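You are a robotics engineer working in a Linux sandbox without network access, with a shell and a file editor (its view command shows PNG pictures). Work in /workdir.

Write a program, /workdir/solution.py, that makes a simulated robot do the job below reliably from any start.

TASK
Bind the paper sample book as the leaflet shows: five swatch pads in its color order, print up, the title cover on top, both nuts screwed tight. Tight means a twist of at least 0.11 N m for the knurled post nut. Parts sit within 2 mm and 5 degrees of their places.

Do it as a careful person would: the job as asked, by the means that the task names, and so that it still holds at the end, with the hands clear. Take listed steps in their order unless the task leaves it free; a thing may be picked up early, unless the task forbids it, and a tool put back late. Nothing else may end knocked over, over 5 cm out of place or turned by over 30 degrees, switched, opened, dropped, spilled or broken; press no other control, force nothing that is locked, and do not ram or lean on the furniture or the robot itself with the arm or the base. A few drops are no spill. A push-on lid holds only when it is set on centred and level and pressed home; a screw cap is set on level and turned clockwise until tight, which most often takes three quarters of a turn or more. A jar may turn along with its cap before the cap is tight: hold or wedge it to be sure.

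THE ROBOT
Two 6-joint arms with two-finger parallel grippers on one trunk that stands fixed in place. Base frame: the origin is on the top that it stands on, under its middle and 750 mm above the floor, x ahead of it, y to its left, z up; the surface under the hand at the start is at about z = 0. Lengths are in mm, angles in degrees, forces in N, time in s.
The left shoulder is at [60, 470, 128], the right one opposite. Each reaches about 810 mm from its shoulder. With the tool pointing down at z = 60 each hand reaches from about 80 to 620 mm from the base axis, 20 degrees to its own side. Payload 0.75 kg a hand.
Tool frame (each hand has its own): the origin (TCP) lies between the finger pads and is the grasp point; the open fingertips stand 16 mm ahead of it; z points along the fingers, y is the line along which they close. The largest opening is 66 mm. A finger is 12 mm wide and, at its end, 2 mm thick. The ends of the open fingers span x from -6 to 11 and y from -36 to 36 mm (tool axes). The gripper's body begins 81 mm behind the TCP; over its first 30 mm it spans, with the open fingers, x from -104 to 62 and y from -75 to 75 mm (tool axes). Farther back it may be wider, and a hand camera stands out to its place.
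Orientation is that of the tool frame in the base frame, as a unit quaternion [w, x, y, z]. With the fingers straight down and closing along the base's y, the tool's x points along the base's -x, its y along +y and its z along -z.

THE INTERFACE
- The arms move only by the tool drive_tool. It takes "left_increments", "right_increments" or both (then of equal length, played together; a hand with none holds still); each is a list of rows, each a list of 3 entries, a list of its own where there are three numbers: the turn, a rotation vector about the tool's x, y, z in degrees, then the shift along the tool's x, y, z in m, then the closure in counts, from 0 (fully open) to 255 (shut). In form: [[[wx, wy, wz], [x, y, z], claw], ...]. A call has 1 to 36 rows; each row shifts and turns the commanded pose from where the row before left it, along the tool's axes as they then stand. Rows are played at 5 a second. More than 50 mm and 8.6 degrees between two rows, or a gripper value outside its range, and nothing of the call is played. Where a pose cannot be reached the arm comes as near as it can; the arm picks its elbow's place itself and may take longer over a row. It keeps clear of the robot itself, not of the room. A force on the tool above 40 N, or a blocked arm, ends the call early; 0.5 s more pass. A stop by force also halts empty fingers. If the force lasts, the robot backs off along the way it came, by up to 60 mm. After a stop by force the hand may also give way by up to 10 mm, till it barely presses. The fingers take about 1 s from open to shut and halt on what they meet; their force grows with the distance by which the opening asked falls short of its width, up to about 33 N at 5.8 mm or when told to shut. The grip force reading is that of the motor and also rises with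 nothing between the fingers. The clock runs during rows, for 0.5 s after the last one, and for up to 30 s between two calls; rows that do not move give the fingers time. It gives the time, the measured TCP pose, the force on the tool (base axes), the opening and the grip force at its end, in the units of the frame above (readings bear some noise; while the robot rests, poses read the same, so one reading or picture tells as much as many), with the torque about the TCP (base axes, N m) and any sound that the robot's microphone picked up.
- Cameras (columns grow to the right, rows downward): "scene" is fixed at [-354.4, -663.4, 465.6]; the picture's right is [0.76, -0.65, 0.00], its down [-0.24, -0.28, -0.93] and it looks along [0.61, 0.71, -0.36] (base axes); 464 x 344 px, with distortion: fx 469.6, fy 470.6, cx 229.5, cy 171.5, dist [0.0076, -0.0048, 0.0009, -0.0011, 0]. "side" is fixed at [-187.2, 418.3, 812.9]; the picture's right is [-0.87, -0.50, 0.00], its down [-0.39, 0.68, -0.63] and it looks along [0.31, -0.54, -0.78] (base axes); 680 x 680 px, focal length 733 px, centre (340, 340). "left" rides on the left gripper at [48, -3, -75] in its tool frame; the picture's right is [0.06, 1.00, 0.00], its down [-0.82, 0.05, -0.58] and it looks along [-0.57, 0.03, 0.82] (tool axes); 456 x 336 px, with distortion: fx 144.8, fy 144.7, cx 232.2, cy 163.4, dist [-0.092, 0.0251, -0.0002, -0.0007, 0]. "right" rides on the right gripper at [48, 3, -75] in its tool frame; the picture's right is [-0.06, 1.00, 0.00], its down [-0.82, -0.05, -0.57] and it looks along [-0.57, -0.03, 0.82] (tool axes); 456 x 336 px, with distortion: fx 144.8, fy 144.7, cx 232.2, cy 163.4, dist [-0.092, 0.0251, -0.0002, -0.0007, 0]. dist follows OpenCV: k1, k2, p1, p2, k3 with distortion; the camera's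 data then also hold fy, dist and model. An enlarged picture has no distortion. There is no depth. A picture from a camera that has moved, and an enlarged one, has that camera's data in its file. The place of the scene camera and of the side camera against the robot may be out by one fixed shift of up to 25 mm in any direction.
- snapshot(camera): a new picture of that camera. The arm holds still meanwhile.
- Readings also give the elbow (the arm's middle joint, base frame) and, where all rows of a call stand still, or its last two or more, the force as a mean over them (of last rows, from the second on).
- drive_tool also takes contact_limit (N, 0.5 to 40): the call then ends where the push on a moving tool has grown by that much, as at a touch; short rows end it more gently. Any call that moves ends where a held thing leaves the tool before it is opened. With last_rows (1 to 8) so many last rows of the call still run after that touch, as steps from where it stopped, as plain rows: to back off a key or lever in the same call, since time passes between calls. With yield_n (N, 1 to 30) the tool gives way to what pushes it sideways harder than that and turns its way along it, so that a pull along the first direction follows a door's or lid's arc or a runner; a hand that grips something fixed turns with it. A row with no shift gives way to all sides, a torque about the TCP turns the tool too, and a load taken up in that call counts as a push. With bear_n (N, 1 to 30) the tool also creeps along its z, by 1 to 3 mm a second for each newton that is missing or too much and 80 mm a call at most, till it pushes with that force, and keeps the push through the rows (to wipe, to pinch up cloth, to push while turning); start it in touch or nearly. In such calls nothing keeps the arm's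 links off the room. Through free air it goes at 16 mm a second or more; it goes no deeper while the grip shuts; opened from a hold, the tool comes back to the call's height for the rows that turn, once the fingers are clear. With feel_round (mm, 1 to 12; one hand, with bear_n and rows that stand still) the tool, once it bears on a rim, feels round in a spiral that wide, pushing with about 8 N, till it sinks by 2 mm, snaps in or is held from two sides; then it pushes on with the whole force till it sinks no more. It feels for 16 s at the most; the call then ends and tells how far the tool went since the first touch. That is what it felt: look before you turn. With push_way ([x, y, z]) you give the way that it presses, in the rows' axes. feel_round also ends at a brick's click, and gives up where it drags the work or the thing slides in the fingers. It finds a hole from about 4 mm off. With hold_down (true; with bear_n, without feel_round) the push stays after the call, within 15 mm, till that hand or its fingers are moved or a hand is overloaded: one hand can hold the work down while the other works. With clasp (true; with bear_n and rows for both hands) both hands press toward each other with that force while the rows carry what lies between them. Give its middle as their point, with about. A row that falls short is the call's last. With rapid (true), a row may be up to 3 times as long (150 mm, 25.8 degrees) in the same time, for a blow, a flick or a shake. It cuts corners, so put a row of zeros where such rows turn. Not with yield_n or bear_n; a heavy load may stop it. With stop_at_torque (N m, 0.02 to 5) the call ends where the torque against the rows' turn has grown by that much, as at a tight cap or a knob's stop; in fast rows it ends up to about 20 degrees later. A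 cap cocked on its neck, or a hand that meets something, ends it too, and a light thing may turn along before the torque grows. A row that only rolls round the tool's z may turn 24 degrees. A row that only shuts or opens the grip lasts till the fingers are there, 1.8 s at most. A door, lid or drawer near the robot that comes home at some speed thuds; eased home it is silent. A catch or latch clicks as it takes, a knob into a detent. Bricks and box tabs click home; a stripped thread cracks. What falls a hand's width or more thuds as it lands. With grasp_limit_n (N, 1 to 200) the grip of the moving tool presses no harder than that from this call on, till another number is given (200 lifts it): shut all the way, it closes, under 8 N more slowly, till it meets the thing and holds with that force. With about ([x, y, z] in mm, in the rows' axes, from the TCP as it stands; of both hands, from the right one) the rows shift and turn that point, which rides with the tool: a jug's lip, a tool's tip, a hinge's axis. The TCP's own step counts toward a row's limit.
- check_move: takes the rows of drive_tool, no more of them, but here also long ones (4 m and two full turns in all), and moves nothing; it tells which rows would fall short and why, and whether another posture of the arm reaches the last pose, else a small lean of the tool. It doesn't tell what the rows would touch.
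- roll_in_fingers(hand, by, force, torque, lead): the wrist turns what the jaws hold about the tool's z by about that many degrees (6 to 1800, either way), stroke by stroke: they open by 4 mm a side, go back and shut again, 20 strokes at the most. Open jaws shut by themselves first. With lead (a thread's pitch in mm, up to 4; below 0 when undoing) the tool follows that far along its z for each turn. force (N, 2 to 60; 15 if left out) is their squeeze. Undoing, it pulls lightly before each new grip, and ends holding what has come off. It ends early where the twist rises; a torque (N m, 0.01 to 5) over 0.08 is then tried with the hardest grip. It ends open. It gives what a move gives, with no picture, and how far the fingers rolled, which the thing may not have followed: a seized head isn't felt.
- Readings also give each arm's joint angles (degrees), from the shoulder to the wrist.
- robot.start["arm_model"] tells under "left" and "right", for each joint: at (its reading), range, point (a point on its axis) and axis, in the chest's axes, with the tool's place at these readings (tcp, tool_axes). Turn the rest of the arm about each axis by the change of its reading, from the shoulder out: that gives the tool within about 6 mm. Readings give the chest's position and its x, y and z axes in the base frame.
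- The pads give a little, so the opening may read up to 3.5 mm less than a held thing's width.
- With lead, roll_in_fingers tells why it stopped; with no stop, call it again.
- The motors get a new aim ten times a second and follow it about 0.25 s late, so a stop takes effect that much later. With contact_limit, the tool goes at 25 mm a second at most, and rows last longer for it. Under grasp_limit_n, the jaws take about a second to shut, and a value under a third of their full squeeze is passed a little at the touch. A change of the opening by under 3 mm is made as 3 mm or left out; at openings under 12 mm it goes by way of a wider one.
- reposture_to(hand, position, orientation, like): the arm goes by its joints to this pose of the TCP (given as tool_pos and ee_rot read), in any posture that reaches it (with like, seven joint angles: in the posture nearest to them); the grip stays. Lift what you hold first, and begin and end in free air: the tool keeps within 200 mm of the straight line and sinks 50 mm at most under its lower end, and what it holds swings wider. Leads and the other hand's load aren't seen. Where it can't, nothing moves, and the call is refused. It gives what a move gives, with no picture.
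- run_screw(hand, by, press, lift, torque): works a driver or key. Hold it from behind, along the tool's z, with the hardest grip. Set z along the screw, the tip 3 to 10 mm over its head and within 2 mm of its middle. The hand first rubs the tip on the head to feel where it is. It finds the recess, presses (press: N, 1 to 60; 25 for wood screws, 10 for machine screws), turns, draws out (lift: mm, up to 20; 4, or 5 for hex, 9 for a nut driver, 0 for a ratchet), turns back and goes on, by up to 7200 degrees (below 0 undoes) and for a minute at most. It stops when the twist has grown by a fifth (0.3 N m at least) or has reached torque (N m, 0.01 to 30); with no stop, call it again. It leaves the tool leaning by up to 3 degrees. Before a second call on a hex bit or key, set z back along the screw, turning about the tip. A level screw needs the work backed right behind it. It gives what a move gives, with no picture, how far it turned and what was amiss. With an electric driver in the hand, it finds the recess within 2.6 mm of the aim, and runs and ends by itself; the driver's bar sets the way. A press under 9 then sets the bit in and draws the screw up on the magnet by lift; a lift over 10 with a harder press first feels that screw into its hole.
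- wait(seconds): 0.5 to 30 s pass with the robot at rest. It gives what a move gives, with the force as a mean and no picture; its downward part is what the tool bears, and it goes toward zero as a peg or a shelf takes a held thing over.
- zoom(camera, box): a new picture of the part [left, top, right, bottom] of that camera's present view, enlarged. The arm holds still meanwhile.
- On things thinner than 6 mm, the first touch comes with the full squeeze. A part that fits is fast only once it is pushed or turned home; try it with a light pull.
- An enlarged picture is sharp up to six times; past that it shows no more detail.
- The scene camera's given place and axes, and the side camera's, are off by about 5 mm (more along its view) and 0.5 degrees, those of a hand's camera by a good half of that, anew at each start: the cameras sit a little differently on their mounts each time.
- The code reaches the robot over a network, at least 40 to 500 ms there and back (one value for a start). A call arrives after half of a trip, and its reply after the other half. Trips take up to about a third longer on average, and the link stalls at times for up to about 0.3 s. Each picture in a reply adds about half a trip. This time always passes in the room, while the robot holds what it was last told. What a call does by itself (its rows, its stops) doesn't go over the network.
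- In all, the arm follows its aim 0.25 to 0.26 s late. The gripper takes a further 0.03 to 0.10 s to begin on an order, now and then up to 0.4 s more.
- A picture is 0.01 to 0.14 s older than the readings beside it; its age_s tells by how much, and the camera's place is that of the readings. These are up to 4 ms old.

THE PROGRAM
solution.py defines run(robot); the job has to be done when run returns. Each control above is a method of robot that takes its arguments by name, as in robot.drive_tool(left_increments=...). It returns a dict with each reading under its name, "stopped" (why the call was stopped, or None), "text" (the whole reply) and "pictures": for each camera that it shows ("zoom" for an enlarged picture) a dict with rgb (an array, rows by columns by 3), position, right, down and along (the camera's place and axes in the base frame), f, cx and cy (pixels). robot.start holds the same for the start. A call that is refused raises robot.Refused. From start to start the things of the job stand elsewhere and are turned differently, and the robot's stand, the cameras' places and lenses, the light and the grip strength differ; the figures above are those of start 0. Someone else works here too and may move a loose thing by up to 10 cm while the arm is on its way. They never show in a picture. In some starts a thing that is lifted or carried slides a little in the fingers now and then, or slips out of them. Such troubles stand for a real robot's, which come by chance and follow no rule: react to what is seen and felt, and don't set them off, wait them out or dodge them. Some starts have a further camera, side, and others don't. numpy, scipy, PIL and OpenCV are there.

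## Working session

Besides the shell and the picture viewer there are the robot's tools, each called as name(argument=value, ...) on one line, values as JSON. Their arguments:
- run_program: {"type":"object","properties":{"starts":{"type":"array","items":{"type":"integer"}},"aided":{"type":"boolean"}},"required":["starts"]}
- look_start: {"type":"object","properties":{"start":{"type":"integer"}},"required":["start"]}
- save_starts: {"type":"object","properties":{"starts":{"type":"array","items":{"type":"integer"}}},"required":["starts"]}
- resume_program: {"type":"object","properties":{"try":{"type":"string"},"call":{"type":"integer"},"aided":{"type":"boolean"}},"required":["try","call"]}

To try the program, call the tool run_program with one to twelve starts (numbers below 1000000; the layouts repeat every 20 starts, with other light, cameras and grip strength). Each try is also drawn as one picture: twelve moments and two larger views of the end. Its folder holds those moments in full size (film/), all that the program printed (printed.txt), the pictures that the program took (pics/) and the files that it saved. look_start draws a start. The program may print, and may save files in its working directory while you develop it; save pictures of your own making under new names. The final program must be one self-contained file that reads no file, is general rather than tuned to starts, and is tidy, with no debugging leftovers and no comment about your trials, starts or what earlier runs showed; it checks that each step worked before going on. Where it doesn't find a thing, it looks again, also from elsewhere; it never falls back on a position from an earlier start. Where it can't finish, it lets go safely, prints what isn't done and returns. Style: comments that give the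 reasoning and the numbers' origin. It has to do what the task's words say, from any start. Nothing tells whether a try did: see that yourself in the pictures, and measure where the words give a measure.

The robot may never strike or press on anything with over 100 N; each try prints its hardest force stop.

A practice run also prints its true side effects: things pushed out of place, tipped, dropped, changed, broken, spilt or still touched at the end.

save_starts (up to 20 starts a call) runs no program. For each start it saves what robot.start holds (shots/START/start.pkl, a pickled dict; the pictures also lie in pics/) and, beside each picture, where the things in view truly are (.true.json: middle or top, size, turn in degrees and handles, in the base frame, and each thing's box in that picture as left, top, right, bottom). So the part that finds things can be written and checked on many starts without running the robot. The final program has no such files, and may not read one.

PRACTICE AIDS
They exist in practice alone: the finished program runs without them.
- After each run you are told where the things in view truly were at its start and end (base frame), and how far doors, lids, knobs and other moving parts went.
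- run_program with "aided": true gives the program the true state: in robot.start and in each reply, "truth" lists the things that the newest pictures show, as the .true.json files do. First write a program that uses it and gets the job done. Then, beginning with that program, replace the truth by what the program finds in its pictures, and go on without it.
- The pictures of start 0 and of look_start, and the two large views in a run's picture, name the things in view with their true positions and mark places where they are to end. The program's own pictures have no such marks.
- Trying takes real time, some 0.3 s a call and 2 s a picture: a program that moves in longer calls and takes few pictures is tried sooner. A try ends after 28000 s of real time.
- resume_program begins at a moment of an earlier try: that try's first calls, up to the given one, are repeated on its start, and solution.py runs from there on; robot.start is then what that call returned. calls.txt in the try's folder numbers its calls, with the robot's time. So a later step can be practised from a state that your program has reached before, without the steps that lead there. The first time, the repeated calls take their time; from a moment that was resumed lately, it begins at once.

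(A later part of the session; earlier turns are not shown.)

run_program(starts=[700,706,707,708,710,711,713,714,715,716,717,719], aided=false)

```text
start 700: the program ran to its end; ended at 1859 s after 845 calls; force stops 0; side effects: none; picture: runs/047_start700/film.png
truly, at the start (base frame, mm): purple swatch pad middle [322.0, 190.0, 24.0], turned -87.0 degrees; green swatch pad middle [152.0, 181.0, 24.0], turned -87.0 degrees; yellow swatch pad middle [178.0, -269.0, 24.0], turned -87.0 degrees; orange swatch pad middle [348.0, -259.0, 24.0], turned 93.0 degrees; red swatch pad middle [237.0, 186.0, 24.0], turned 93.0 degrees; title cover middle [335.0, -34.0, 21.0], turned -87.0 degrees; knurled post nut middle [69.0, -178.0, 7.0], turned 37.0 degrees; knurled post nut middle [112.0, -164.0, 7.0], turned -123.0 degrees; sample book board middle [250.0, -39.0, 10.0], turned -87.0 degrees; white swatch pad middle [263.0, -264.0, 24.0], turned -87.0 degrees; back cover middle [225.0, -40.0, 38.0], turned -87.0 degrees; leaflet middle [530.0, -65.0, 133.0], turned -86.0 degrees
truly, at the end (base frame, mm): purple swatch pad middle [226.0, -39.0, 18.0], turned -87.0 degrees; green swatch pad middle [226.0, -38.0, 26.0], turned -87.0 degrees; yellow swatch pad middle [226.0, -38.0, 34.0], turned -87.0 degrees; orange swatch pad middle [226.0, -38.0, 42.0], turned -87.0 degrees; red swatch pad middle [226.0, -38.0, 50.0], turned -87.0 degrees; title cover middle [226.0, -38.0, 56.0], turned -87.0 degrees; knurled post nut middle [239.0, 10.0, 64.0], turned 132.0 degrees; knurled post nut middle [244.0, -86.0, 64.0], turned -42.0 degrees; white swatch pad middle [263.0, -263.0, 24.0], turned -87.0 degrees; back cover middle [226.0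, -39.0, 38.0], turned -87.0 degrees; sample book board middle [250.0, -38.0, 10.0], turned -87.0 degrees; leaflet middle [530.0, -65.0, 133.0], turned -86.0 degrees; tied bouquet middle [513.0, 622.0, 221.0], turned -90.0 degrees
The leaflet's order, from the bottom up: purple, green, yellow, orange, red
A nut is screwed down with at least 0.14 N m.
A nut is screwed down with at least 0.15 N m.
The book is bound.

start 706: the program ran to its end; ended at 1856 s after 914 calls; force stops 0; side effects: none; picture: runs/047_start706/film.png
truly, at the start (base frame, mm): purple swatch pad middle [322.0, 190.0, 24.0], turned -87.0 degrees; green swatch pad middle [152.0, 181.0, 24.0], turned -87.0 degrees; yellow swatch pad middle [178.0, -269.0, 24.0], turned -87.0 degrees; orange swatch pad middle [348.0, -259.0, 24.0], turned 93.0 degrees; red swatch pad middle [237.0, 186.0, 24.0], turned 93.0 degrees; title cover middle [335.0, -34.0, 21.0], turned -87.0 degrees; knurled post nut middle [109.0, -140.0, 9.0], turned -102.0 degrees; knurled post nut middle [103.0, -80.0, 7.0], turned -18.0 degrees; leaflet middle [538.0, 66.0, 133.0], turned -86.0 degrees; sample book board middle [250.0, -39.0, 10.0], turned -87.0 degrees; back cover middle [225.0, -40.0, 38.0], turned -87.0 degrees; white swatch pad middle [263.0, -264.0, 24.0], turned -87.0 degrees
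truly, at the end (base frame, mm): purple swatch pad middle [227.0, -43.0, 18.0], turned -87.0 degrees; green swatch pad middle [228.0, -42.0, 26.0], turned -87.0 degrees; yellow swatch pad middle [227.0, -42.0, 34.0], turned -87.0 degrees; orange swatch pad middle [228.0, -42.0, 42.0], turned -87.0 degrees; red swatch pad middle [227.0, -42.0, 50.0], turned -87.0 degrees; title cover middle [227.0, -42.0, 56.0], turned -87.0 degrees; knurled post nut middle [246.0, -90.0, 64.0], turned -116.0 degrees; knurled post nut middle [241.0, 6.0, 64.0], turned -116.0 degrees; white swatch pad middle [264.0, -267.0, 24.0], turned -87.0 degrees; back cover middle [228.0, -43.0, 38.0], turned -87.0 degrees; sample book board middle [252.0, -42.0, 10.0], turned -87.0 degrees; leaflet middle [538.0, 66.0, 133.0], turned -86.0 degrees; tied bouquet middle [513.0, 622.0, 221.0], turned -90.0 degrees; glass jar middle [497.0, 615.0, 79.0], turned -90.0 degrees
The leaflet's order, from the bottom up: purple, green, yellow, orange, red
A nut is screwed down with at least 0.15 N m.
A nut is screwed down with at least 0.15 N m.
The book is bound.

start 707: the program ran to its end; ended at 1603 s after 896 calls; force stops 0; side effects: none; picture: runs/047_start707/film.png
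truly, at the start (base frame, mm): purple swatch pad middle [372.0, 190.0, 24.0], turned -87.0 degrees; green swatch pad middle [202.0, 181.0, 24.0], turned -87.0 degrees; yellow swatch pad middle [228.0, -269.0, 24.0], turned -87.0 degrees; orange swatch pad middle [398.0, -259.0, 24.0], turned 93.0 degrees; red swatch pad middle [287.0, 186.0, 24.0], turned 93.0 degrees; title cover middle [385.0, -34.0, 21.0], turned -87.0 degrees; knurled post nut middle [185.0, -80.0, 19.0], turned -72.0 degrees; knurled post nut middle [140.0, -57.0, 7.0], turned -12.0 degrees; back cover middle [275.0, -40.0, 38.0], turned -87.0 degrees; sample book board middle [300.0, -39.0, 10.0], turned -87.0 degrees; white swatch pad middle [313.0, -264.0, 24.0], turned -87.0 degrees; leaflet middle [585.0, -95.0, 133.0], turned -82.0 degrees
truly, at the end (base frame, mm): purple swatch pad middle [276.0, -41.0, 18.0], turned -87.0 degrees; green swatch pad middle [276.0, -41.0, 26.0], turned -87.0 degrees; yellow swatch pad middle [276.0, -41.0, 34.0], turned -87.0 degrees; orange swatch pad middle [275.0, -41.0, 42.0], turned -87.0 degrees; red swatch pad middle [276.0, -41.0, 50.0], turned -87.0 degrees; title cover middle [275.0, -41.0, 56.0], turned -87.0 degrees; knurled post nut middle [294.0, -89.0, 64.0], turned 4.0 degrees; knurled post nut middle [289.0, 7.0, 64.0], turned -107.0 degrees; white swatch pad middle [313.0, -264.0, 24.0], turned -87.0 degrees; back cover middle [276.0, -41.0, 38.0], turned -87.0 degrees; sample book board middle [300.0, -40.0, 10.0], turned -87.0 degrees; leaflet middle [585.0, -95.0, 133.0], turned -82.0 degrees; tied bouquet middle [563.0, 622.0, 221.0], turned -90.0 degrees
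The leaflet's order, from the bottom up: purple, green, yellow, orange, red
A nut is screwed down with at least 0.14 N m.
A nut is screwed down with at least 0.15 N m.
The book is bound.

start 708: the program ran to its end; ended at 1430 s after 757 calls; force stops 0; side effects: none; picture: runs/047_start708/film.png
truly, at the start (base frame, mm): purple swatch pad middle [372.0, 240.0, 24.0], turned -87.0 degrees; green swatch pad middle [202.0, 231.0, 24.0], turned -87.0 degrees; yellow swatch pad middle [228.0, -219.0, 24.0], turned -87.0 degrees; orange swatch pad middle [398.0, -209.0, 24.0], turned 93.0 degrees; red swatch pad middle [287.0, 236.0, 24.0], turned 93.0 degrees; title cover middle [385.0, 16.0, 21.0], turned -87.0 degrees; knurled post nut middle [135.0, -31.0, 7.0], turned -180.0 degrees; knurled post nut middle [110.0, -98.0, 7.0], turned -148.0 degrees; back cover middle [275.0, 10.0, 38.0], turned -87.0 degrees; sample book board middle [300.0, 11.0, 10.0], turned -87.0 degrees; white swatch pad middle [313.0, -214.0, 24.0], turned -87.0 degrees; leaflet middle [595.0, -52.0, 133.0], turned -85.0 degrees
truly, at the end (base frame, mm): purple swatch pad middle [276.0, 10.0, 18.0], turned -88.0 degrees; green swatch pad middle [276.0, 10.0, 26.0], turned -88.0 degrees; yellow swatch pad middle [275.0, 10.0, 34.0], turned -88.0 degrees; orange swatch pad middle [275.0, 10.0, 42.0], turned -88.0 degrees; red swatch pad middle [276.0, 11.0, 50.0], turned -88.0 degrees; title cover middle [276.0, 10.0, 56.0], turned -87.0 degrees; knurled post nut middle [289.0, 59.0, 64.0], turned 72.0 degrees; knurled post nut middle [294.0, -37.0, 64.0], turned -58.0 degrees; white swatch pad middle [313.0, -213.0, 24.0], turned -87.0 degrees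; back cover middle [275.0, 10.0, 38.0], turned -87.0 degrees; sample book board middle [300.0, 11.0, 10.0], turned -87.0 degrees; leaflet middle [595.0, -52.0, 133.0], turned -85.0 degrees
The leaflet's order, from the bottom up: purple, green, yellow, orange, red
A nut is screwed down with at least 0.14 N m.
A nut is screwed down with at least 0.19 N m.
The book is bound.

start 710: the program ran to its end; ended at 1877 s after 841 calls; force stops 0; side effects: none; picture: runs/047_start710/film.png
truly, at the start (base frame, mm): purple swatch pad middle [322.0, 190.0, 24.0], turned -87.0 degrees; green swatch pad middle [152.0, 181.0, 24.0], turned -87.0 degrees; yellow swatch pad middle [178.0, -269.0, 24.0], turned -87.0 degrees; orange swatch pad middle [348.0, -259.0, 24.0], turned 93.0 degrees; red swatch pad middle [237.0, 186.0, 24.0], turned 93.0 degrees; title cover middle [335.0, -34.0, 21.0], turned -87.0 degrees; knurled post nut middle [156.0, -83.0, 19.0], turned 144.0 degrees; knurled post nut middle [140.0, -153.0, 19.0], turned -176.0 degrees; back cover middle [225.0, -40.0, 38.0], turned -87.0 degrees; sample book board middle [250.0, -39.0, 10.0], turned -87.0 degrees; white swatch pad middle [263.0, -264.0, 24.0], turned -87.0 degrees; leaflet middle [529.0, -131.0, 133.0], turned -88.0 degrees
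truly, at the end (base frame, mm): purple swatch pad middle [226.0, -41.0, 18.0], turned -87.0 degrees; green swatch pad middle [225.0, -41.0, 26.0], turned -87.0 degrees; yellow swatch pad middle [225.0, -40.0, 34.0], turned -87.0 degrees; orange swatch pad middle [225.0, -40.0, 42.0], turned -87.0 degrees; red swatch pad middle [225.0, -40.0, 50.0], turned -87.0 degrees; title cover middle [225.0, -40.0, 56.0], turned -86.0 degrees; knurled post nut middle [244.0, -88.0, 64.0], turned -136.0 degrees; knurled post nut middle [238.0, 8.0, 64.0], turned -88.0 degrees; white swatch pad middle [262.0, -265.0, 24.0], turned -87.0 degrees; leaflet middle [529.0, -131.0, 133.0], turned -88.0 degrees; back cover middle [225.0, -41.0, 38.0], turned -87.0 degrees; sample book board middle [249.0, -40.0, 10.0], turned -87.0 degrees; tied bouquet middle [513.0, 622.0, 221.0], turned -90.0 degrees; glass jar middle [497.0, 615.0, 79.0], turned -90.0 degrees
The leaflet's order, from the bottom up: purple, green, yellow, orange, red
A nut is screwed down with at least 0.14 N m.
A nut is screwed down with at least 0.15 N m.
The book is bound.

start 711: the program ran to its end; ended at 1679 s after 830 calls; force stops 0; side effects: none; picture: runs/047_start711/film.png
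truly, at the start (base frame, mm): purple swatch pad middle [322.0, 190.0, 24.0], turned -87.0 degrees; green swatch pad middle [152.0, 181.0, 24.0], turned -87.0 degrees; yellow swatch pad middle [178.0, -269.0, 24.0], turned -87.0 degrees; orange swatch pad middle [348.0, -259.0, 24.0], turned 93.0 degrees; red swatch pad middle [237.0, 186.0, 24.0], turned 93.0 degrees; title cover middle [335.0, -34.0, 21.0], turned -87.0 degrees; knurled post nut middle [139.0, -20.0, 19.0], turned -104.0 degrees; knurled post nut middle [85.0, -100.0, 7.0], turned -51.0 degrees; leaflet middle [520.0, -94.0, 133.0], turned -91.0 degrees; sample book board middle [250.0, -39.0, 10.0], turned -87.0 degrees; back cover middle [225.0, -40.0, 38.0], turned -87.0 degrees; white swatch pad middle [263.0, -264.0, 24.0], turned -87.0 degrees
truly, at the end (base frame, mm): purple swatch pad middle [227.0, -40.0, 18.0], turned -86.0 degrees; green swatch pad middle [226.0, -40.0, 26.0], turned -86.0 degrees; yellow swatch pad middle [227.0, -40.0, 34.0], turned -87.0 degrees; orange swatch pad middle [226.0, -40.0, 42.0], turned -87.0 degrees; red swatch pad middle [226.0, -40.0, 50.0], turned -86.0 degrees; title cover middle [226.0, -41.0, 56.0], turned -86.0 degrees; knurled post nut middle [240.0, 9.0, 64.0], turned 165.0 degrees; knurled post nut middle [245.0, -87.0, 64.0], turned 33.0 degrees; white swatch pad middle [263.0, -264.0, 24.0], turned -87.0 degrees; back cover middle [226.0, -40.0, 38.0], turned -87.0 degrees; sample book board middle [250.0, -40.0, 10.0], turned -87.0 degrees; leaflet middle [520.0, -94.0, 133.0], turned -91.0 degrees; tied bouquet middle [513.0, 622.0, 221.0], turned -90.0 degrees; glass jar middle [497.0, 615.0, 79.0], turned -90.0 degrees
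The leaflet's order, from the bottom up: purple, green, yellow, orange, red
A nut is screwed down with at least 0.15 N m.
A nut is screwed down with at least 0.15 N m.
The book is bound.

start 713: the program ran to its end; ended at 1871 s after 942 calls; force stops 0; side effects: none; picture: runs/047_start713/film.png
truly, at the start (base frame, mm): purple swatch pad middle [372.0, 190.0, 24.0], turned -87.0 degrees; green swatch pad middle [202.0, 181.0, 24.0], turned -87.0 degrees; yellow swatch pad middle [228.0, -269.0, 24.0], turned -87.0 degrees; orange swatch pad middle [398.0, -259.0, 24.0], turned 93.0 degrees; red swatch pad middle [287.0, 186.0, 24.0], turned 93.0 degrees; title cover middle [385.0, -34.0, 21.0], turned -87.0 degrees; knurled post nut middle [178.0, -42.0, 19.0], turned -49.0 degrees; knurled post nut middle [110.0, -163.0, 7.0], turned 77.0 degrees; white swatch pad middle [313.0, -264.0, 24.0], turned -87.0 degrees; back cover middle [275.0, -40.0, 38.0], turned -87.0 degrees; sample book board middle [300.0, -39.0, 10.0], turned -87.0 degrees; leaflet middle [577.0, -6.0, 133.0], turned -89.0 degrees
truly, at the end (base frame, mm): purple swatch pad middle [275.0, -42.0, 18.0], turned -86.0 degrees; green swatch pad middle [275.0, -42.0, 26.0], turned -86.0 degrees; yellow swatch pad middle [275.0, -42.0, 34.0], turned -86.0 degrees; orange swatch pad middle [275.0, -42.0, 42.0], turned -87.0 degrees; red swatch pad middle [275.0, -43.0, 50.0], turned -87.0 degrees; title cover middle [275.0, -42.0, 56.0], turned -87.0 degrees; knurled post nut middle [288.0, 6.0, 64.0], turned -166.0 degrees; knurled post nut middle [294.0, -90.0, 64.0], turned -15.0 degrees; white swatch pad middle [314.0, -265.0, 24.0], turned -87.0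 degrees; back cover middle [275.0, -43.0, 38.0], turned -87.0 degrees; sample book board middle [301.0, -40.0, 10.0], turned -87.0 degrees; leaflet middle [577.0, -6.0, 133.0], turned -89.0 degrees; tied bouquet middle [563.0, 622.0, 221.0], turned -90.0 degrees
The leaflet's order, from the bottom up: purple, green, yellow, orange, red
A nut is screwed down with at least 0.14 N m.
A nut is screwed down with at least 0.14 N m.
The book is bound.

start 714: the program ran to its end; ended at 1979 s after 983 calls; force stops 0; side effects: none; picture: runs/047_start714/film.png
truly, at the start (base frame, mm): purple swatch pad middle [372.0, 240.0, 24.0], turned -87.0 degrees; green swatch pad middle [202.0, 231.0, 24.0], turned -87.0 degrees; yellow swatch pad middle [228.0, -219.0, 24.0], turned -87.0 degrees; orange swatch pad middle [398.0, -209.0, 24.0], turned 93.0 degrees; red swatch pad middle [287.0, 236.0, 24.0], turned 93.0 degrees; title cover middle [385.0, 16.0, 21.0], turned -87.0 degrees; knurled post nut middle [148.0, -96.0, 7.0], turned -20.0 degrees; knurled post nut middle [189.0, -100.0, 19.0], turned -2.0 degrees; white swatch pad middle [313.0, -214.0, 24.0], turned -87.0 degrees; back cover middle [275.0, 10.0, 38.0], turned -87.0 degrees; sample book board middle [300.0, 11.0, 10.0], turned -87.0 degrees; leaflet middle [582.0, 42.0, 133.0], turned -90.0 degrees
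truly, at the end (base frame, mm): purple swatch pad middle [277.0, 8.0, 18.0], turned -87.0 degrees; green swatch pad middle [276.0, 8.0, 26.0], turned -87.0 degrees; yellow swatch pad middle [276.0, 8.0, 34.0], turned -87.0 degrees; orange swatch pad middle [276.0, 8.0, 42.0], turned -87.0 degrees; red swatch pad middle [276.0, 8.0, 50.0], turned -88.0 degrees; title cover middle [276.0, 7.0, 56.0], turned -87.0 degrees; knurled post nut middle [290.0, 56.0, 64.0], turned 167.0 degrees; knurled post nut middle [294.0, -39.0, 64.0], turned 67.0 degrees; white swatch pad middle [314.0, -215.0, 24.0], turned -87.0 degrees; back cover middle [276.0, 8.0, 38.0], turned -87.0 degrees; sample book board middle [301.0, 9.0, 10.0], turned -87.0 degrees; leaflet middle [582.0, 42.0, 133.0], turned -90.0 degrees
The leaflet's order, from the bottom up: purple, green, yellow, orange, red
A step has to be done again: the left arm was stopped: stopped in row 7 (left hand): the held thing left the tool; the commanded pose is now the measured one
A step has to be done again: the nut has moved
A step has to be done again: the right arm was stopped: stopped in row 5 (right hand): the held thing left the tool; the commanded pose is now the measured one
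A nut is screwed down with at least 0.15 N m.
A nut is screwed down with at least 0.15 N m.
The book is bound.

start 715: the program ran to its end; ended at 1978 s after 914 calls; force stops 0; side effects: none; picture: runs/047_start715/film.png
truly, at the start (base frame, mm): purple swatch pad middle [322.0, 190.0, 24.0], turned -87.0 degrees; green swatch pad middle [152.0, 181.0, 24.0], turned -87.0 degrees; yellow swatch pad middle [178.0, -269.0, 24.0], turned -87.0 degrees; orange swatch pad middle [348.0, -259.0, 24.0], turned 93.0 degrees; red swatch pad middle [237.0, 186.0, 24.0], turned 93.0 degrees; title cover middle [335.0, -34.0, 21.0], turned -87.0 degrees; knurled post nut middle [108.0, -162.0, 7.0], turned 45.0 degrees; knurled post nut middle [89.0, -40.0, 7.0], turned -19.0 degrees; white swatch pad middle [263.0, -264.0, 24.0], turned -87.0 degrees; back cover middle [225.0, -40.0, 38.0], turned -87.0 degrees; leaflet middle [553.0, -56.0, 133.0], turned -96.0 degrees; sample book board middle [250.0, -39.0, 10.0], turned -87.0 degrees
truly, at the end (base frame, mm): purple swatch pad middle [226.0, -41.0, 18.0], turned -87.0 degrees; green swatch pad middle [225.0, -41.0, 26.0], turned -86.0 degrees; yellow swatch pad middle [225.0, -41.0, 34.0], turned -87.0 degrees; orange swatch pad middle [225.0, -41.0, 42.0], turned -87.0 degrees; red swatch pad middle [225.0, -41.0, 50.0], turned -86.0 degrees; title cover middle [225.0, -41.0, 56.0], turned -86.0 degrees; knurled post nut middle [244.0, -88.0, 64.0], turned 133.0 degrees; knurled post nut middle [238.0, 8.0, 64.0], turned -100.0 degrees; white swatch pad middle [263.0, -265.0, 24.0], turned -87.0 degrees; back cover middle [225.0, -41.0, 38.0], turned -87.0 degrees; sample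 book board middle [251.0, -41.0, 10.0], turned -87.0 degrees; leaflet middle [553.0, -56.0, 133.0], turned -96.0 degrees; tied bouquet middle [513.0, 622.0, 221.0], turned -90.0 degrees; glass jar middle [497.0, 615.0, 79.0], turned -90.0 degrees
The leaflet's order, from the bottom up: purple, green, yellow, orange, red
A nut is screwed down with at least 0.16 N m.
A nut is screwed down with at least 0.14 N m.
The book is bound.

start 716: the program ran to its end; ended at 1199 s after 682 calls; force stops 1, the hardest at 46 N; side effects: none; picture: runs/047_start716/film.png
truly, at the start (base frame, mm): purple swatch pad middle [322.0, 190.0, 24.0], turned -87.0 degrees; green swatch pad middle [152.0, 181.0, 24.0], turned -87.0 degrees; yellow swatch pad middle [178.0, -269.0, 24.0], turned -87.0 degrees; orange swatch pad middle [348.0, -259.0, 24.0], turned 93.0 degrees; red swatch pad middle [237.0, 186.0, 24.0], turned 93.0 degrees; title cover middle [335.0, -34.0, 21.0], turned -87.0 degrees; knurled post nut middle [86.0, -61.0, 7.0], turned -136.0 degrees; knurled post nut middle [112.0, -157.0, 9.0], turned 100.0 degrees; white swatch pad middle [263.0, -264.0, 24.0], turned -87.0 degrees; sample book board middle [250.0, -39.0, 10.0], turned -87.0 degrees; back cover middle [225.0, -40.0, 38.0], turned -87.0 degrees; leaflet middle [532.0, 89.0, 133.0], turned -87.0 degrees
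truly, at the end (base frame, mm): purple swatch pad middle [229.0, -48.0, 18.0], turned -88.0 degrees; green swatch pad middle [229.0, -48.0, 26.0], turned -87.0 degrees; yellow swatch pad middle [229.0, -48.0, 34.0], turned -88.0 degrees; orange swatch pad middle [229.0, -48.0, 42.0], turned -88.0 degrees; red swatch pad middle [229.0, -48.0, 50.0], turned -88.0 degrees; title cover middle [228.0, -48.0, 56.0], turned -87.0 degrees; knurled post nut middle [243.0, 1.0, 64.0], turned 132.0 degrees; knurled post nut middle [79.0, -79.0, 9.0], turned 164.0 degrees; white swatch pad middle [265.0, -271.0, 24.0], turned -87.0 degrees; back cover middle [229.0, -48.0, 38.0], turned -88.0 degrees; sample book board middle [254.0, -47.0, 10.0], turned -87.0 degrees; leaflet middle [532.0, 89.0, 133.0], turned -87.0 degrees; tied bouquet middle [513.0, 622.0, 221.0], turned -90.0 degrees; glass jar middle [497.0, 615.0, 79.0], turned -90.0 degrees
The leaflet's order, from the bottom up: purple, green, yellow, orange, red
A nut is screwed down with at least 0.15 N m.
A step has to be done again: the nut lies out of reach
A step has to be done again: the nut lies out of reach
A step has to be done again: the top of the book does not look as it should
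Giving up: the right arm was stopped: stopped in row 8 (right hand): the force on the tool passed its limit at 46 N (the readings are from after the stop); the commanded pose is now the measured one
Not done: the other nut

start 717: the program ran to its end; ended at 1713 s after 955 calls; force stops 0; side effects: none; picture: runs/047_start717/film.png
truly, at the start (base frame, mm): purple swatch pad middle [322.0, 190.0, 24.0], turned -87.0 degrees; green swatch pad middle [152.0, 181.0, 24.0], turned -87.0 degrees; yellow swatch pad middle [178.0, -269.0, 24.0], turned -87.0 degrees; orange swatch pad middle [348.0, -259.0, 24.0], turned 93.0 degrees; red swatch pad middle [237.0, 186.0, 24.0], turned 93.0 degrees; title cover middle [335.0, -34.0, 21.0], turned -87.0 degrees; knurled post nut middle [97.0, -175.0, 7.0], turned 81.0 degrees; knurled post nut middle [57.0, -136.0, 7.0], turned -169.0 degrees; white swatch pad middle [263.0, -264.0, 24.0], turned -87.0 degrees; sample book board middle [250.0, -39.0, 10.0], turned -87.0 degrees; back cover middle [225.0, -40.0, 38.0], turned -87.0 degrees; leaflet middle [528.0, -107.0, 133.0], turned -91.0 degrees
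truly, at the end (base frame, mm): purple swatch pad middle [225.0, -41.0, 18.0], turned -87.0 degrees; green swatch pad middle [225.0, -41.0, 26.0], turned -87.0 degrees; yellow swatch pad middle [224.0, -41.0, 34.0], turned -87.0 degrees; orange swatch pad middle [224.0, -41.0, 42.0], turned -87.0 degrees; red swatch pad middle [224.0, -41.0, 50.0], turned -87.0 degrees; title cover middle [225.0, -41.0, 56.0], turned -87.0 degrees; knurled post nut middle [243.0, -88.0, 64.0], turned 178.0 degrees; knurled post nut middle [238.0, 8.0, 64.0], turned -81.0 degrees; white swatch pad middle [263.0, -263.0, 24.0], turned -87.0 degrees; back cover middle [225.0, -41.0, 38.0], turned -87.0 degrees; sample book board middle [250.0, -38.0, 10.0], turned -87.0 degrees; leaflet middle [528.0, -107.0, 133.0], turned -91.0 degrees; tied bouquet middle [513.0, 622.0, 221.0], turned -90.0 degrees
The leaflet's order, from the bottom up: purple, green, yellow, orange, red
A step has to be done again: the nut has moved
A nut is screwed down with at least 0.15 N m.
A nut is screwed down with at least 0.16 N m.
The book is bound.

start 719: the program ran to its end; ended at 1936 s after 991 calls; force stops 0; side effects: none; picture: runs/047_start719/film.png
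truly, at the start (base frame, mm): purple swatch pad middle [372.0, 190.0, 24.0], turned -87.0 degrees; green swatch pad middle [202.0, 181.0, 24.0], turned -87.0 degrees; yellow swatch pad middle [228.0, -269.0, 24.0], turned -87.0 degrees; orange swatch pad middle [398.0, -259.0, 24.0], turned 93.0 degrees; red swatch pad middle [287.0, 186.0, 24.0], turned 93.0 degrees; title cover middle [385.0, -34.0, 21.0], turned -87.0 degrees; knurled post nut middle [120.0, -132.0, 7.0], turned 148.0 degrees; knurled post nut middle [170.0, 6.0, 19.0], turned 87.0 degrees; back cover middle [275.0, -40.0, 38.0], turned -87.0 degrees; sample book board middle [300.0, -39.0, 10.0], turned -87.0 degrees; white swatch pad middle [313.0, -264.0, 24.0], turned -87.0 degrees; leaflet middle [575.0, -105.0, 133.0], turned -83.0 degrees
truly, at the end (base frame, mm): purple swatch pad middle [276.0, -40.0, 18.0], turned -87.0 degrees; green swatch pad middle [276.0, -40.0, 26.0], turned -87.0 degrees; yellow swatch pad middle [276.0, -40.0, 34.0], turned -87.0 degrees; orange swatch pad middle [276.0, -40.0, 42.0], turned -87.0 degrees; red swatch pad middle [276.0, -41.0, 50.0], turned -87.0 degrees; title cover middle [276.0, -41.0, 56.0], turned -87.0 degrees; knurled post nut middle [295.0, -88.0, 64.0], turned -134.0 degrees; knurled post nut middle [290.0, 8.0, 64.0], turned -22.0 degrees; white swatch pad middle [313.0, -264.0, 24.0], turned -87.0 degrees; back cover middle [276.0, -40.0, 38.0], turned -87.0 degrees; sample book board middle [301.0, -40.0, 10.0], turned -87.0 degrees; leaflet middle [575.0, -105.0, 133.0], turned -83.0 degrees; tied bouquet middle [563.0, 622.0, 221.0], turned -90.0 degrees
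The leaflet's order, from the bottom up: purple, green, yellow, orange, red
A step has to be done again: the right arm was stopped: stopped in row 7 (right hand): the held thing left the tool; the commanded pose is now the measured one
A nut is screwed down with at least 0.14 N m.
A nut is screwed down with at least 0.17 N m.
The book is bound.
```

View /workdir/runs/047_start716/film.png

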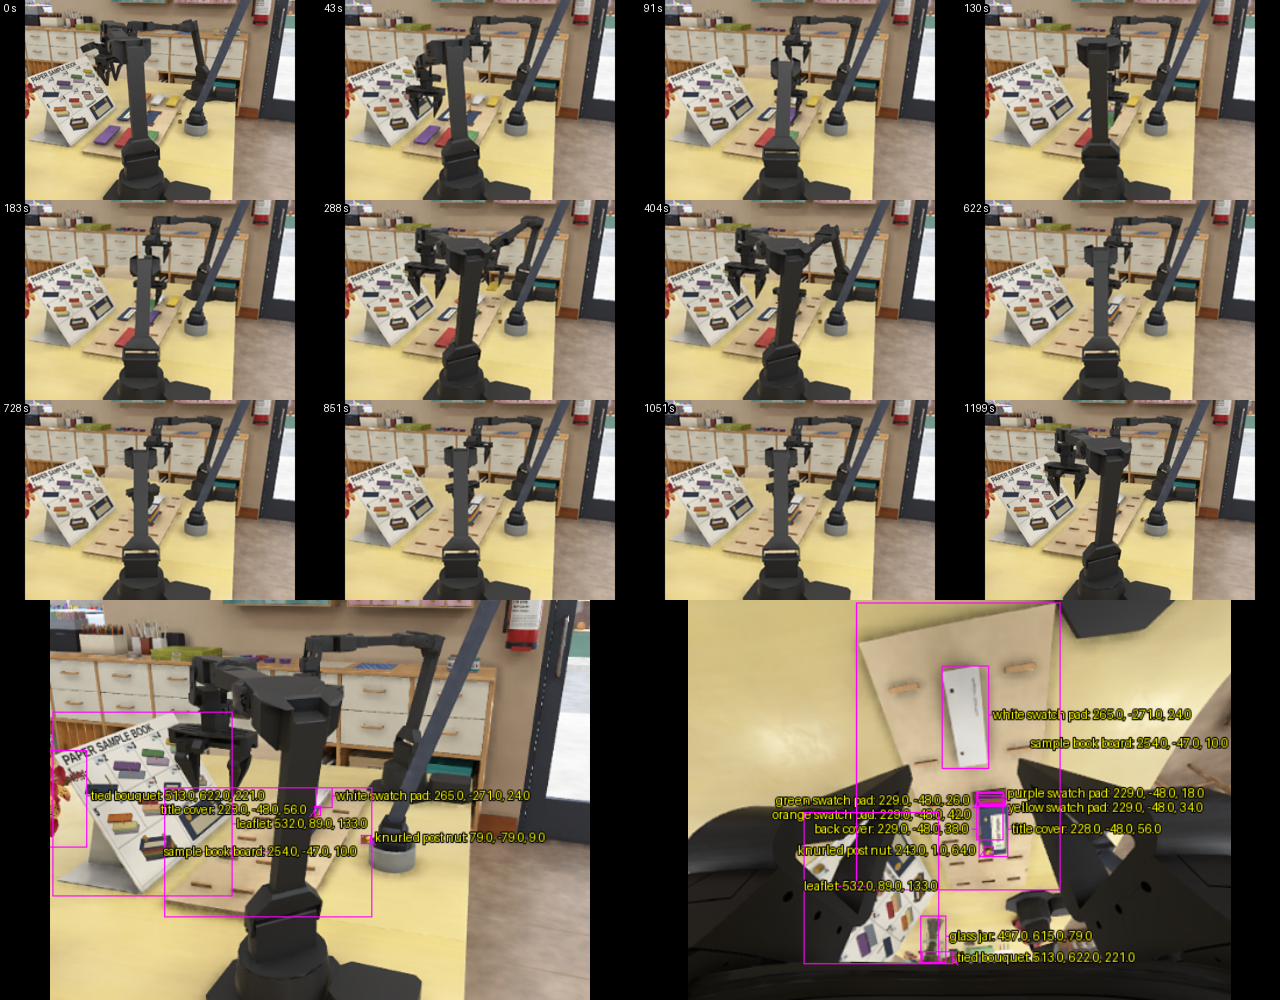

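```bash
cd /workdir && cat src/f_nut.py && cat src/g_job.py
```

```text
# ---------------------------------------------------------------- the nuts

NUT_IN_TOOL = np.array([2.2, 0, 12.5])      # on the axis of the last joint; the fingertips stay 3.5 mm clear


def nut_grasp(place, yaw, tilt=0):
    return pointing_down(place, yaw, tilt) @ pose(-NUT_IN_TOOL)


def bore_heading(nut):
    return np.degrees(np.arctan2(-nut[1, 2], -nut[0, 2]))


def is_lying(nut):
    return abs(nut[2, 2]) < 0.7


def examine_nut(hand, place, yaw, spotter):
    """Finds the nut near a place from above, and which end its bore is at. Returns its pose, or None."""
    end_on, other_sides = False, [40, -80]
    for _ in range(8):
        # A lying nut is looked at along its axis, from 20 mm further back, so that one end shows.
        hand.travel(hand.within_reach(pointing_down(place + (0, 0, 80), yaw) @ pose((20 * end_on, 0, 0))))
        spots, nut = spotter(hand.look(tag='nutwide')), None
        if spots:
            last, place = place, min(spots, key=lambda spot: np.linalg.norm(spot - place))
            P('  spot', place, len(spots))  #DEV
            if np.linalg.norm((place - last)[:2]) > 20:
                continue
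            view = hand.look_closely(place, 'nut')
            nut = fit_nut(view, place)
        if nut is None:
            if not other_sides:
                break
            yaw, end_on = yaw + other_sides.pop(0), False
            continue
        if apply(inverse(nut), view.camera[:3, 3])[2] > 0:
            nut = nut @ OTHER_END
        if end_on or not is_lying(nut):
            return nut if shows_bore(view, nut) else nut @ OTHER_END
        place, end_on = nut[:3, 3], True
        yaw = bore_heading(nut) + 180 * (not hand.clears(nut_grasp(place, bore_heading(nut))))
    return None


def take_nut(hand, nut, yaw, tilt):
    """Grips a nut by its knurl, with a last look from close by. Returns its pose in the fingers."""
    hand.grip(38)
    hand.travel(raised(nut_grasp(nut[:3, 3], yaw, tilt), 30))
    hand.hover(nut_grasp(nut[:3, 3], yaw, tilt), 18, [NUT_IN_TOOL], 2.0)
    seen = fit_nut(hand.look_closely(nut[:3, 3], 'nutnear'), nut[:3, 3])
    P('  near', None if seen is None else (seen - nut)[:3, 3])  #DEV
    if seen is None or np.linalg.norm((seen - nut)[:3, 3]) > 15:
        raise Trouble("the nut has moved")
    hand.sink(hand.hover(nut_grasp(seen[:3, 3], yaw, tilt), 18, [NUT_IN_TOOL], 1.0))
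    held = inverse(hand.at) @ pose(seen[:3, 3], nut[:3, :3])
    held[1, 3] = 0
    hand.shut_on("nut", 2 * NUT_RADIUS, hand.HARDEST)
    hand.rise()
    return held


class Post:
    """A post as one hand finds it in the posture for screwing (another posture shifts it by millimetres).

    A nut rests 3.3 mm deep on the post, and is home at 7.7 mm, after six turns."""

    STROKE = 180
    PRESS = 4                       # N: the arm's scatter would else lift the book out of its nest, which is 3 mm deep
    RUNNING = 0.09                  # N m: over a free nut's 0.02, under the 0.12 to 0.25 at which the fingers slip
    TIGHT, AIM = 0.11, 0.135        # the task's twist, and the same with a margin

    def __init__(self, book, hand, hole):
        self.hand, self.length = hand, POST_HEIGHT - book.height
        if hand not in book.measured:
            book.look_at(hand)
        book.pose_for(hand)
        hand.travel(self.station(book, hand, hole))
        self.view = hand.look(tag='top')
        ends = book.post_ends(hand, self.view)
        self.tip, self.bend = ends @ pose(hole), hand.bend.copy()
        self.upright = pose(turn=(ends @ book.grasp(hand))[:3, :3])
        self.nut = track_nut(hand.look_closely(self.tip[:3, 3], 'bare'), raised(self.tip, 1.5))
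        if self.nut is None:
            self.tip = self.tip @ pose(find_tip(hand, self.tip))

    @staticmethod
    def station(book, hand, hole):
        """The tool's pose for looking at a post."""
        return book.as_seen_by(hand) @ pose(hole + [0, 0, POST_HEIGHT + 43], book.grasp(hand)[:3, :3])

    def depth(self, nut):
        return -apply(inverse(self.tip) @ nut, BORE)[2]

    def set_nut(self, held):
        """Sets a held nut on the post, and starts its thread before letting go."""
        hand = self.hand
        hand.bend = self.bend.copy()

        def on_tip():
            return pose(self.tip[:3, 3]) @ self.upright @ pose(-apply(held, BORE))

        hand.travel(raised(on_tip(), 30))
        for _ in range(4):
            held = hand.holding_nut(held)
            hand.hover(on_tip(), 26, apply(held, [BORE]), 1.0)      # from here the tip shows beside the nut
            self.tip = self.tip @ pose(find_tip(hand, self.tip))
            hand.sink(hand.hover(on_tip(), 4, apply(held, [BORE]), 0.5), 5)
            hand.shake_toward(raised(on_tip(), -7))
            held = hand.holding_nut(held)
            P('  on post', self.depth(hand.at @ held), apply(inverse(self.tip) @ hand.at @ held, BORE), hand.force)  #DEV
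            mouth = apply(inverse(self.tip) @ hand.at @ held, BORE)
            if mouth[2] < -1.8 and np.linalg.norm(mouth[:2]) < 2.5:
                hand.taken_at, self.nut = None, hand.at @ held
                hand.roll(120, self.PRESS)
                return
            hand.ease_off()
            hand.roll(-60)      # in case the thread has caught all the same
            hand.move(raised(hand.at, 30))
        raise Trouble("the nut's bore missed the post")

    def open(self):
        self.hand.ease_off()
        self.hand.grip(34)

    def regrip(self, ahead=0):
        """Opens, turns back, and brings the last joint's axis onto the post's for the next grip."""
        hand = self.hand
        self.open()
        back = self.upright @ pose(turn=(0, 0, ahead - 45))
        goal = pose((*self.nut[:2, 3], self.tip[2, 3] - self.length + FINGERTIP + 3)) @ back
        if hand.at[2, 3] > goal[2, 3] + 15:
            hand.travel(raised(goal, 18))
        else:
            hand.roll((hand.joints_for(goal) - hand.q)[5] * np.sign(hand.axes[5] @ hand.tool[:3, 2]))
        nut = track_nut(hand.look_closely(self.nut[:3, 3], 'open'), self.nut)
        if nut is None:
            raise Trouble("the nut is not on the post")
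        self.nut = pose(nut[:3, 3])
        goal[:2, 3] += (nut[:3, 3] - apply(goal, NUT_IN_TOOL))[:2]
        P('  nut at', nut[:3, 3], 'depth', self.depth(nut), 'in tool', (inverse(hand.at) @ nut)[:3, 3])  #DEV
        off = apply(hand.at, NUT_IN_TOOL) - apply(goal, NUT_IN_TOOL)
        if not (hand.run_in and np.linalg.norm(off[:2]) < 1.5 and abs(off[2]) < 2.5):
            hand.move(raised(hand.at, max(26 - off[2], 0)))     # run-ups swing wider than the fingers' room
            hand.sink(hand.hover(goal, 16, [NUT_IN_TOOL], 0.7))
            hand.ease_off()
            P('  centred', off, apply(hand.at, NUT_IN_TOOL) - apply(goal, NUT_IN_TOOL))  #DEV

    def torques(self, count, press=None):
        """Turns on in steps of 3 degrees, which add 0.02 N m each once the nut is down; reads the torque after each."""
        for _ in range(count):
            if self.hand.roll(3, press):
                break
            yield self.hand.reply[self.hand.hand + "_moment"][2]

    def tighten(self, friction):
        """Steps on with one grip. Gives the twist that was surely reached: the mean of the last few readings,
        less three times the scatter of that mean (0.025 N m for a single reading)."""
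        readings, sure = [], 0.0
        for torque in self.torques(15, self.PRESS / 2):
            readings.insert(0, torque - friction)
            count = np.arange(len(readings)) + 1
            sure = max(sure, np.max(np.cumsum(readings) / count - 0.075 / np.sqrt(count)))
            if sure > self.AIM:
                break
        P('  twists', np.array(readings[::-1]), sure, friction, self.hand.width)  #DEV
        return sure

    def screw(self):
        """Runs the nut down in half turns, and tightens it till the wrist reads enough torque."""
        hand, down, twist, grips = self.hand, False, 0.0, 0
        self.regrip()
        friction = np.mean(list(self.torques(8)))       # the joint's own, as the fingers are open
        for _ in range(36):
            # How well the fingers hold on the knurl changes with a period of 45 degrees, so each grip is placed anew.
            self.regrip(17 * grips % 45 if down else 0)
            hand.grip(0, hand.HARDEST)
            if not down:
                q = hand.q[5]  #DEV
                stopped = hand.roll(self.STROKE, self.PRESS, stop_at_torque=self.RUNNING)
                down = stopped and self.depth(self.nut) > self.length - 2
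                P('  roll', hand.q[5] - q, 'M', hand.reply[hand.hand + '_moment'][2], hand.width, hand.reply[hand.hand + '_grip_force'], (hand.reply['stopped'] or '')[:70])  #DEV
                continue
            reached = self.tighten(friction)
            down, twist = reached > self.RUNNING / 2, max(twist, reached)
            grips += down
            if twist > self.AIM or (twist > self.TIGHT and grips > 5):
                self.open()
                hand.look_closely(self.nut[:3, 3], 'end')  #DEV
                print("A nut is screwed down with at least %.2f N m." % twist)
                return hand.let_go()
        raise Trouble("the nut does not get tight")


# ---------------------------------------------------------------- the job

class Job:
    ATTEMPTS = 8
    # Where a hand looks from (as for Hand.station): over its own half, the middle (twice), back at the robot, ahead.
    LOOKOUTS = [Hand.PARKED, (220, 110, 200, 90), (340, 90, 170, 90), (190, 170, 200, 0), (280, 170, 230, 180)]
    NUT_LOOKOUTS = [(170, 60, 200, 180), (170, 160, 200, 180), (170, 130, 200, 90), (330, 160, 200, 90)] + LOOKOUTS
    HAND_OVER = (220, 0, 210)       # high enough for a gripper's body to swing over the posts
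    READING = [(274, 100, 330, 168, -58), (280, 160, 340, 175, -54), (270, 120, 280, 158, -65)]

    def __init__(self, robot):
        self.robot, self.book = robot, Book()
        self.hands = [Hand(robot, "right"), Hand(robot, "left")]
        self.hand = self.hands[0]       # the one at work; the other is parked
        self.leaflet, self.attempt = None, 0
        self.survey = []                # the first picture of each hand
        self.cleared = []               # poses on the battens where parts have lain, the latest first
        self.nuts = []                  # where loose nuts were seen
        self.no_nut = []                # places where something else looked like a nut
        self.to_do = ["reading the leaflet", "the five pads", "the title cover", "one nut", "the other nut"]

    def do(self):
        for hand in self.hands:
            hand.park()
        for hand in self.hands:
            hand.gains = hand.look(tag='cast').white_balance()
            self.survey.append(hand.look(tag='survey'))
        order, self.leaflet = self.insist(lambda again: self.search("the leaflet", read_leaflet, self.READING))
        print("The leaflet's order, from the bottom up:", ", ".join(order))
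        parts = [Part(colour + " pad", colour, PAD) for colour in order] + [Part("title cover", "title", COVER)]
        self.to_do[:3] = ["the " + part.name for part in parts]
        self.book.start_from(self.insist(lambda again: self.sighting("the back cover", self.book.find, again)))
        for part in parts:
            P(part.name, self.hand.reply['clock'])  #DEV
            self.insist(lambda again: part in self.book.parts or self.add(part, again))
            self.to_do.pop(0)
        self.nuts = self.insist(lambda again: self.find_nuts())
        # The post that needs the longer reach comes first, while its hand has the choice of the nuts.
        for hole in sorted(HOLES, key=lambda hole: -min(self.stretch(hand, hole) for hand in self.hands)):
            P('post', hole, self.hand.reply['clock'])  #DEV
            self.insist(lambda again: self.fasten(hole, again))
            self.to_do.pop(0)
        self.insist(lambda again: self.book.keep_in_nest(self.hand))

    def insist(self, step):
        for self.attempt in range(self.ATTEMPTS):
            try:
                if self.book.is_lost:
                    self.book.start_from(self.sighting("the book", self.book.find, True))
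                return step(self.attempt > 0)
            except (Trouble, self.robot.Refused) as trouble:
                print("A step has to be done again:", trouble)
                P('TROUBLE', trouble)  #DEV
                self.hand.let_go()
        raise Trouble("no success in %d attempts" % self.ATTEMPTS)

    def use(self, hand):
        if hand is not self.hand:
            self.hand.park()
        self.hand = hand
        return hand

    def nearer(self, T):
        return min(self.hands, key=lambda hand: hand.distance_to(T[:3, 3]))

    def further(self, T):
        return max(self.hands, key=lambda hand: hand.distance_to(T[:3, 3]))

    def search(self, what, finder, lookouts=LOOKOUTS):
        """Looks from one place after another till the finder has found something.

        Later attempts begin elsewhere, as a false sighting would come again from the same place."""
        for lookout in np.roll(lookouts, -max(self.attempt - 1, 0), axis=0):
            for hand in sorted(self.hands, key=lambda hand: hand is not self.hand):
                if hand.reaches(hand.station(*lookout)):
                    self.use(hand).travel(hand.station(*lookout))
                    found = finder(hand.look(tag='search'))
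                    if found is not None:
                        return found
        raise Trouble(what + " is nowhere to be seen")

    def before_leaflet(self, place):
        """What seems to lie behind the leaflet's foot, 47 mm down the sheet, is printed on it."""
        return unit(self.leaflet[:2, 2]) @ (place - apply(self.leaflet, (0, -47, 0)))[:2] > 15

    def sighting(self, what, finder, anew):
        """A thing's rough pose, from the first pictures if they show it."""

        def real(view):
            T = finder(view)
            return T if T is not None and self.before_leaflet(T[:3, 3]) else None

        found = [T for T in map(real, [] if anew else self.survey) if T is not None]
        return found[0] if found else self.search(what, real)

    def add(self, part, again):
        """Puts the next part on the book; after a mishap it may lie anywhere, and any way up."""
        book = self.book
        height = BATTEN_TOP + part.thickness
        T = self.sighting("the " + part.name, lambda view: find_part(view, part, level(height))[0], again)
        T = flat(T, BACK_TOP + POST_HEIGHT if again else height)
        P('  sighted', T[:3, 3], heading(T))  #DEV
        if part.home is not None:
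            part.home = self.home_for(part, T, self.nearer)
        hand = self.use(self.nearer(T if part.home is None else part.home))
        T, printed = hand.locate(part, T, book.grasps(hand))
        if part.home is None:
            part.home = flat(T, T[2, 3])
            self.cleared.insert(0, raised(part.home, -part.thickness))
        if not (printed and book.has_on_posts(hand, part, T)):
            if not printed or lean(T) > hand.ASKEW or book.is_under(T):
                self.lay_back(hand, part, T, printed)
                hand, T = self.hand, part.home
            if again and hand in book.measured:
                book.keep_in_nest(hand)
            if again or book.measured_by is not hand:
                book.measure(hand, book.look_at(hand))
            book.lower(hand, part, book.thread(hand, part, hand.pick(part, T, book.grasp(hand))))
        book.seat(hand, part)

    def home_for(self, part, T, fetcher):
        """Where a fallen part is to be laid: on its own battens, unless the hand that would then have to fetch it
        falls short (beyond 565 mm it cannot rise clear). fetcher tells that hand for each place."""
        rest = min(self.cleared, key=lambda rest: max(fetcher(rest).distance_to(T[:3, 3]), 565))
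        return raised(rest, part.thickness)

    def lay_back(self, hand, part, T, printed):
        """Brings a fallen part back onto its battens, print up. T is the pose of the face in view."""
        width, rest = part.size[1], np.eye(4)
        if lean(T) > 38:
            # No finger gets under its lower edge. It is taken by the upper one, and left to sink flat from 50 degrees.
            T = T if printed else T @ part.back
            up = np.sign(T[2, 1])
            edge = pose((0, up * (width / 2 - 6), -part.thickness / 2), (90 * up, 0, 0))
            held = hand.seize(part, T, [edge @ pose(turn=(0, 0, turn)) @ pose(turn=(0, tilt, 0)) @ pose((-4, 0, -10))
                                        for tilt in (0, -25, 25) for turn in (0, 180)], part.thickness)
            rest = pose((0, -16 * up, -part.thickness), (50 * up, 0, 0)) @ pose((0, up * width / 2, part.thickness))
        elif printed:
            held = self.take_fallen(hand, part, T)
        else:
            hand, held = self.turn_over(part, T)
        hand.rise(hand.CLEAR + width)
        hand.set_down(hand.first_reached([home @ rest @ inverse(held) for home in (part.home, part.home @ HALF_TURN)]))
        hand.let_go()

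    def take_fallen(self, hand, part, T):
        """Grips a part clear of the book, and off its middle, which leaves room for a second hand."""
        book = self.book
        rooms = {along: min(book.room(hand, T @ book.grasps(hand, along)[0]), 5)
                 for along in (16, -16, 30, -30, 45, -45)}
        along = max(rooms, key=rooms.get)
        P('  rooms', rooms)  #DEV
        if rooms[along] < -2:       # the next pads begin 77 mm beyond the book's ends
            hand.drag(T, book.sighting[:3, :3] @ (np.sign(apply(inverse(book.sighting), T[:3, 3])) * [50, 20, 0]))
            raise Trouble("the %s lay too close to the book for the fingers" % part.name)
        return hand.seize(part, T, book.grasps(hand, along), part.size[1])

    def turn_over(self, part, T):
        """One hand takes a part by its back, and holds it out with the print toward the other.

        Returns that other hand, and the part's pose in its fingers."""
        part.home = self.home_for(part, T, self.further)
        giver, taker = self.use(self.further(part.home)), self.nearer(part.home)
        T, _ = giver.locate(part, raised(T, 30), self.book.grasps(giver))
        held = self.take_fallen(giver, part, T) @ part.back
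        shown = pose(self.HAND_OVER, (-90 * taker.side, 0, 0))
        grasps = self.book.grasps(taker, -16 * np.sign(inverse(held)[0, 3]))
        giver.rise(self.HAND_OVER[2])
        giver.move(shown @ inverse(held))
        try:
            T, _ = taker.locate(part, shown, grasps, steepest=120)
            held = taker.seize(part, T, grasps, part.size[1])
        except Trouble:
            taker.let_go()
            taker.park()
            raise
        at_home = taker.first_reached([home @ inverse(held) for home in (part.home, part.home @ HALF_TURN)])
        taker.taken_at = taker.joints_for(at_home)
        giver.release()
        giver.let_go()
        return self.use(taker), held

    def stretch(self, hand, hole):
        """How far a hand has to reach to fit a post with a nut.

        Beyond 550 mm it is too unsteady for screwing; a nut can be fetched from 60 mm further."""
        to_nut = min(map(hand.distance_to, self.nuts), default=0)
        return max(hand.distance_to(apply(self.book.sighting, hole)), min(to_nut - 60, 540))

    @property
    def across(self):
        """The yaw for taking a nut: the fingers close along the board's edge, the camera is toward the robot."""
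        return heading(self.book.sighting) + 90 * np.sign(self.book.sighting[:3, 1] @ -self.book.sighting[:3, 3])

    def loose_nuts(self, view):
        """The places of the nuts in a picture that aren't on a post, or None."""
        top, found = raised(self.book.as_seen_by(self.hand), self.book.height + 8), []
        for place in spot_nuts(view):
            on_top = view.on_plane(view.project(place), top)
            doubt = 0.13 * np.linalg.norm(apply(top, on_top) - view.camera[:3, 3])      # a bend of 7 degrees
            if amid_navy(view, place):
                place = apply(top, on_top)
                if np.any(np.abs(on_top) > np.array(COVER) / 2):
                    continue
            if (np.linalg.norm(HOLES - on_top, axis=1).min() > doubt and self.before_leaflet(place)
                    and all(np.linalg.norm(place - other) > 25 for other in self.no_nut)
                    and min(hand.distance_to(place) for hand in self.hands) < 620):
                found.append(place)
        return found or None

    def find_nuts(self):
        try:
            return self.search("a nut", self.loose_nuts, self.NUT_LOOKOUTS)
        except Trouble:
            self.no_nut = []        # those places get another look
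            raise

    def fasten(self, hole, again):
        """Fetches a nut for a post, unless it has one, and screws it tight."""
        hand = self.use(min(self.hands, key=lambda hand: self.stretch(hand, hole)))
        if again and hand in self.book.measured:
            self.book.keep_in_nest(hand)
        post = Post(self.book, hand, hole)
        if post.nut is None:
            self.nuts = sorted(self.nuts or self.loose_nuts(post.view) or self.find_nuts(), key=hand.distance_to)
            post.set_nut(self.fetch_nut(hand, self.nuts.pop(0)))
        post.screw()

    def fetch_nut(self, taker, place):
        """Ends with a nut in the taker's fingers, gripped from straight above, its bore down.

        Any other nut is carried to a bare spot first; there it is tipped by 75 degrees at a time (the gripper's
        body allows +30 to -45), and falls the rest of a quarter turn by itself."""
        yaw = self.across
        for _ in range(8):
            hand = self.use(next((hand for hand in [taker] + self.hands if hand.gets_to(nut_grasp(place, yaw))), taker))
            nut = examine_nut(hand, place, yaw, self.loose_nuts)
            if nut is None:
                self.no_nut.append(place)
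                raise Trouble("no nut is where one was seen")
            place, upright = nut[:3, 3], lean(nut) < 45
            outward = heading(self.book.sighting @ self.book.grasp(hand))
            bore = bore_heading(nut) if is_lying(nut) else outward
            P('  nut', place, nut[:3, 2], hand.hand)  #DEV
            if not upright and self.can_tip(hand, place, bore) and self.is_cleared(place):
                take_nut(hand, nut, bore, 30)
                yaw, goal = bore, nut_grasp(np.r_[place[:2], place[2] + 2 * (not is_lying(nut))], bore, -45)
            else:
                # Close to the robot's stand only a leaning or turned gripper has room.
                yaws = (bore, bore + 180) if is_lying(nut) else self.across + np.array([0, -30, 30])
                grips = [(yaw, tilt) for tilt in (0, 15) for yaw in yaws]
                grip = next((grip for grip in grips if hand.clears(nut_grasp(place, *grip))), None)
                if grip is None:
                    raise Trouble("the nut lies out of reach")
                if upright and hand is taker and grip[1] == 0:
                    return take_nut(hand, nut, *grip)
                turn, yaw = (outward - bore, outward) if is_lying(nut) else (0, self.across)
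                place = self.bare_spot(hand, grip[0] + turn, taker if upright else None, outward)
                goal = nut_grasp(place, grip[0] + turn, grip[1])
                take_nut(hand, nut, *grip)
            hand.set_down(goal)
            hand.let_go()
        raise Trouble("the nut does not come to stand on its bore")

    @staticmethod
    def can_tip(hand, place, yaw):
        return all(hand.gets_to(nut_grasp(place, yaw, tilt)) for tilt in (30, -45))

    def is_cleared(self, place):
        return any(np.linalg.norm(place[:2] - rest[:2, 3]) < 30 for rest in self.cleared)

    def bare_spot(self, hand, yaw, taker, outward):
        """Where a hand can set a nut down, for the taker to pick it up or else for tipping it."""
        in_front = [apply(self.book.sighting, (x, -68, BOARD_TOP + 8 - BACK_TOP)) for x in (0, 45, -45)]
        between_battens = [np.r_[rest[:2, 3], BOARD_TOP + 8] for rest in self.cleared]
        for spot in sorted(between_battens, key=hand.distance_to) + (in_front if taker else []):
            useful = taker.gets_to(nut_grasp(spot, self.across)) if taker else self.can_tip(hand, spot, outward)
            if useful and hand.gets_to(nut_grasp(spot, yaw)):
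                return spot
        raise Trouble("there is no bare spot for the nut")


def run(robot):
    job = Job(robot)
    try:
        job.do()
    except (Trouble, robot.Refused) as trouble:
        print("Giving up:", trouble)
        P('GIVING UP', trouble)  #DEV
    for hand in sorted(job.hands, key=lambda hand: hand is not job.hand):
        try:
            hand.let_go()
            hand.park()
        except (Trouble, robot.Refused) as trouble:
            print("The %s hand could not be parked: %s" % (hand.hand, trouble))
    print("Not done: " + ", ".join(job.to_do) if job.to_do else "The book is bound.")
```

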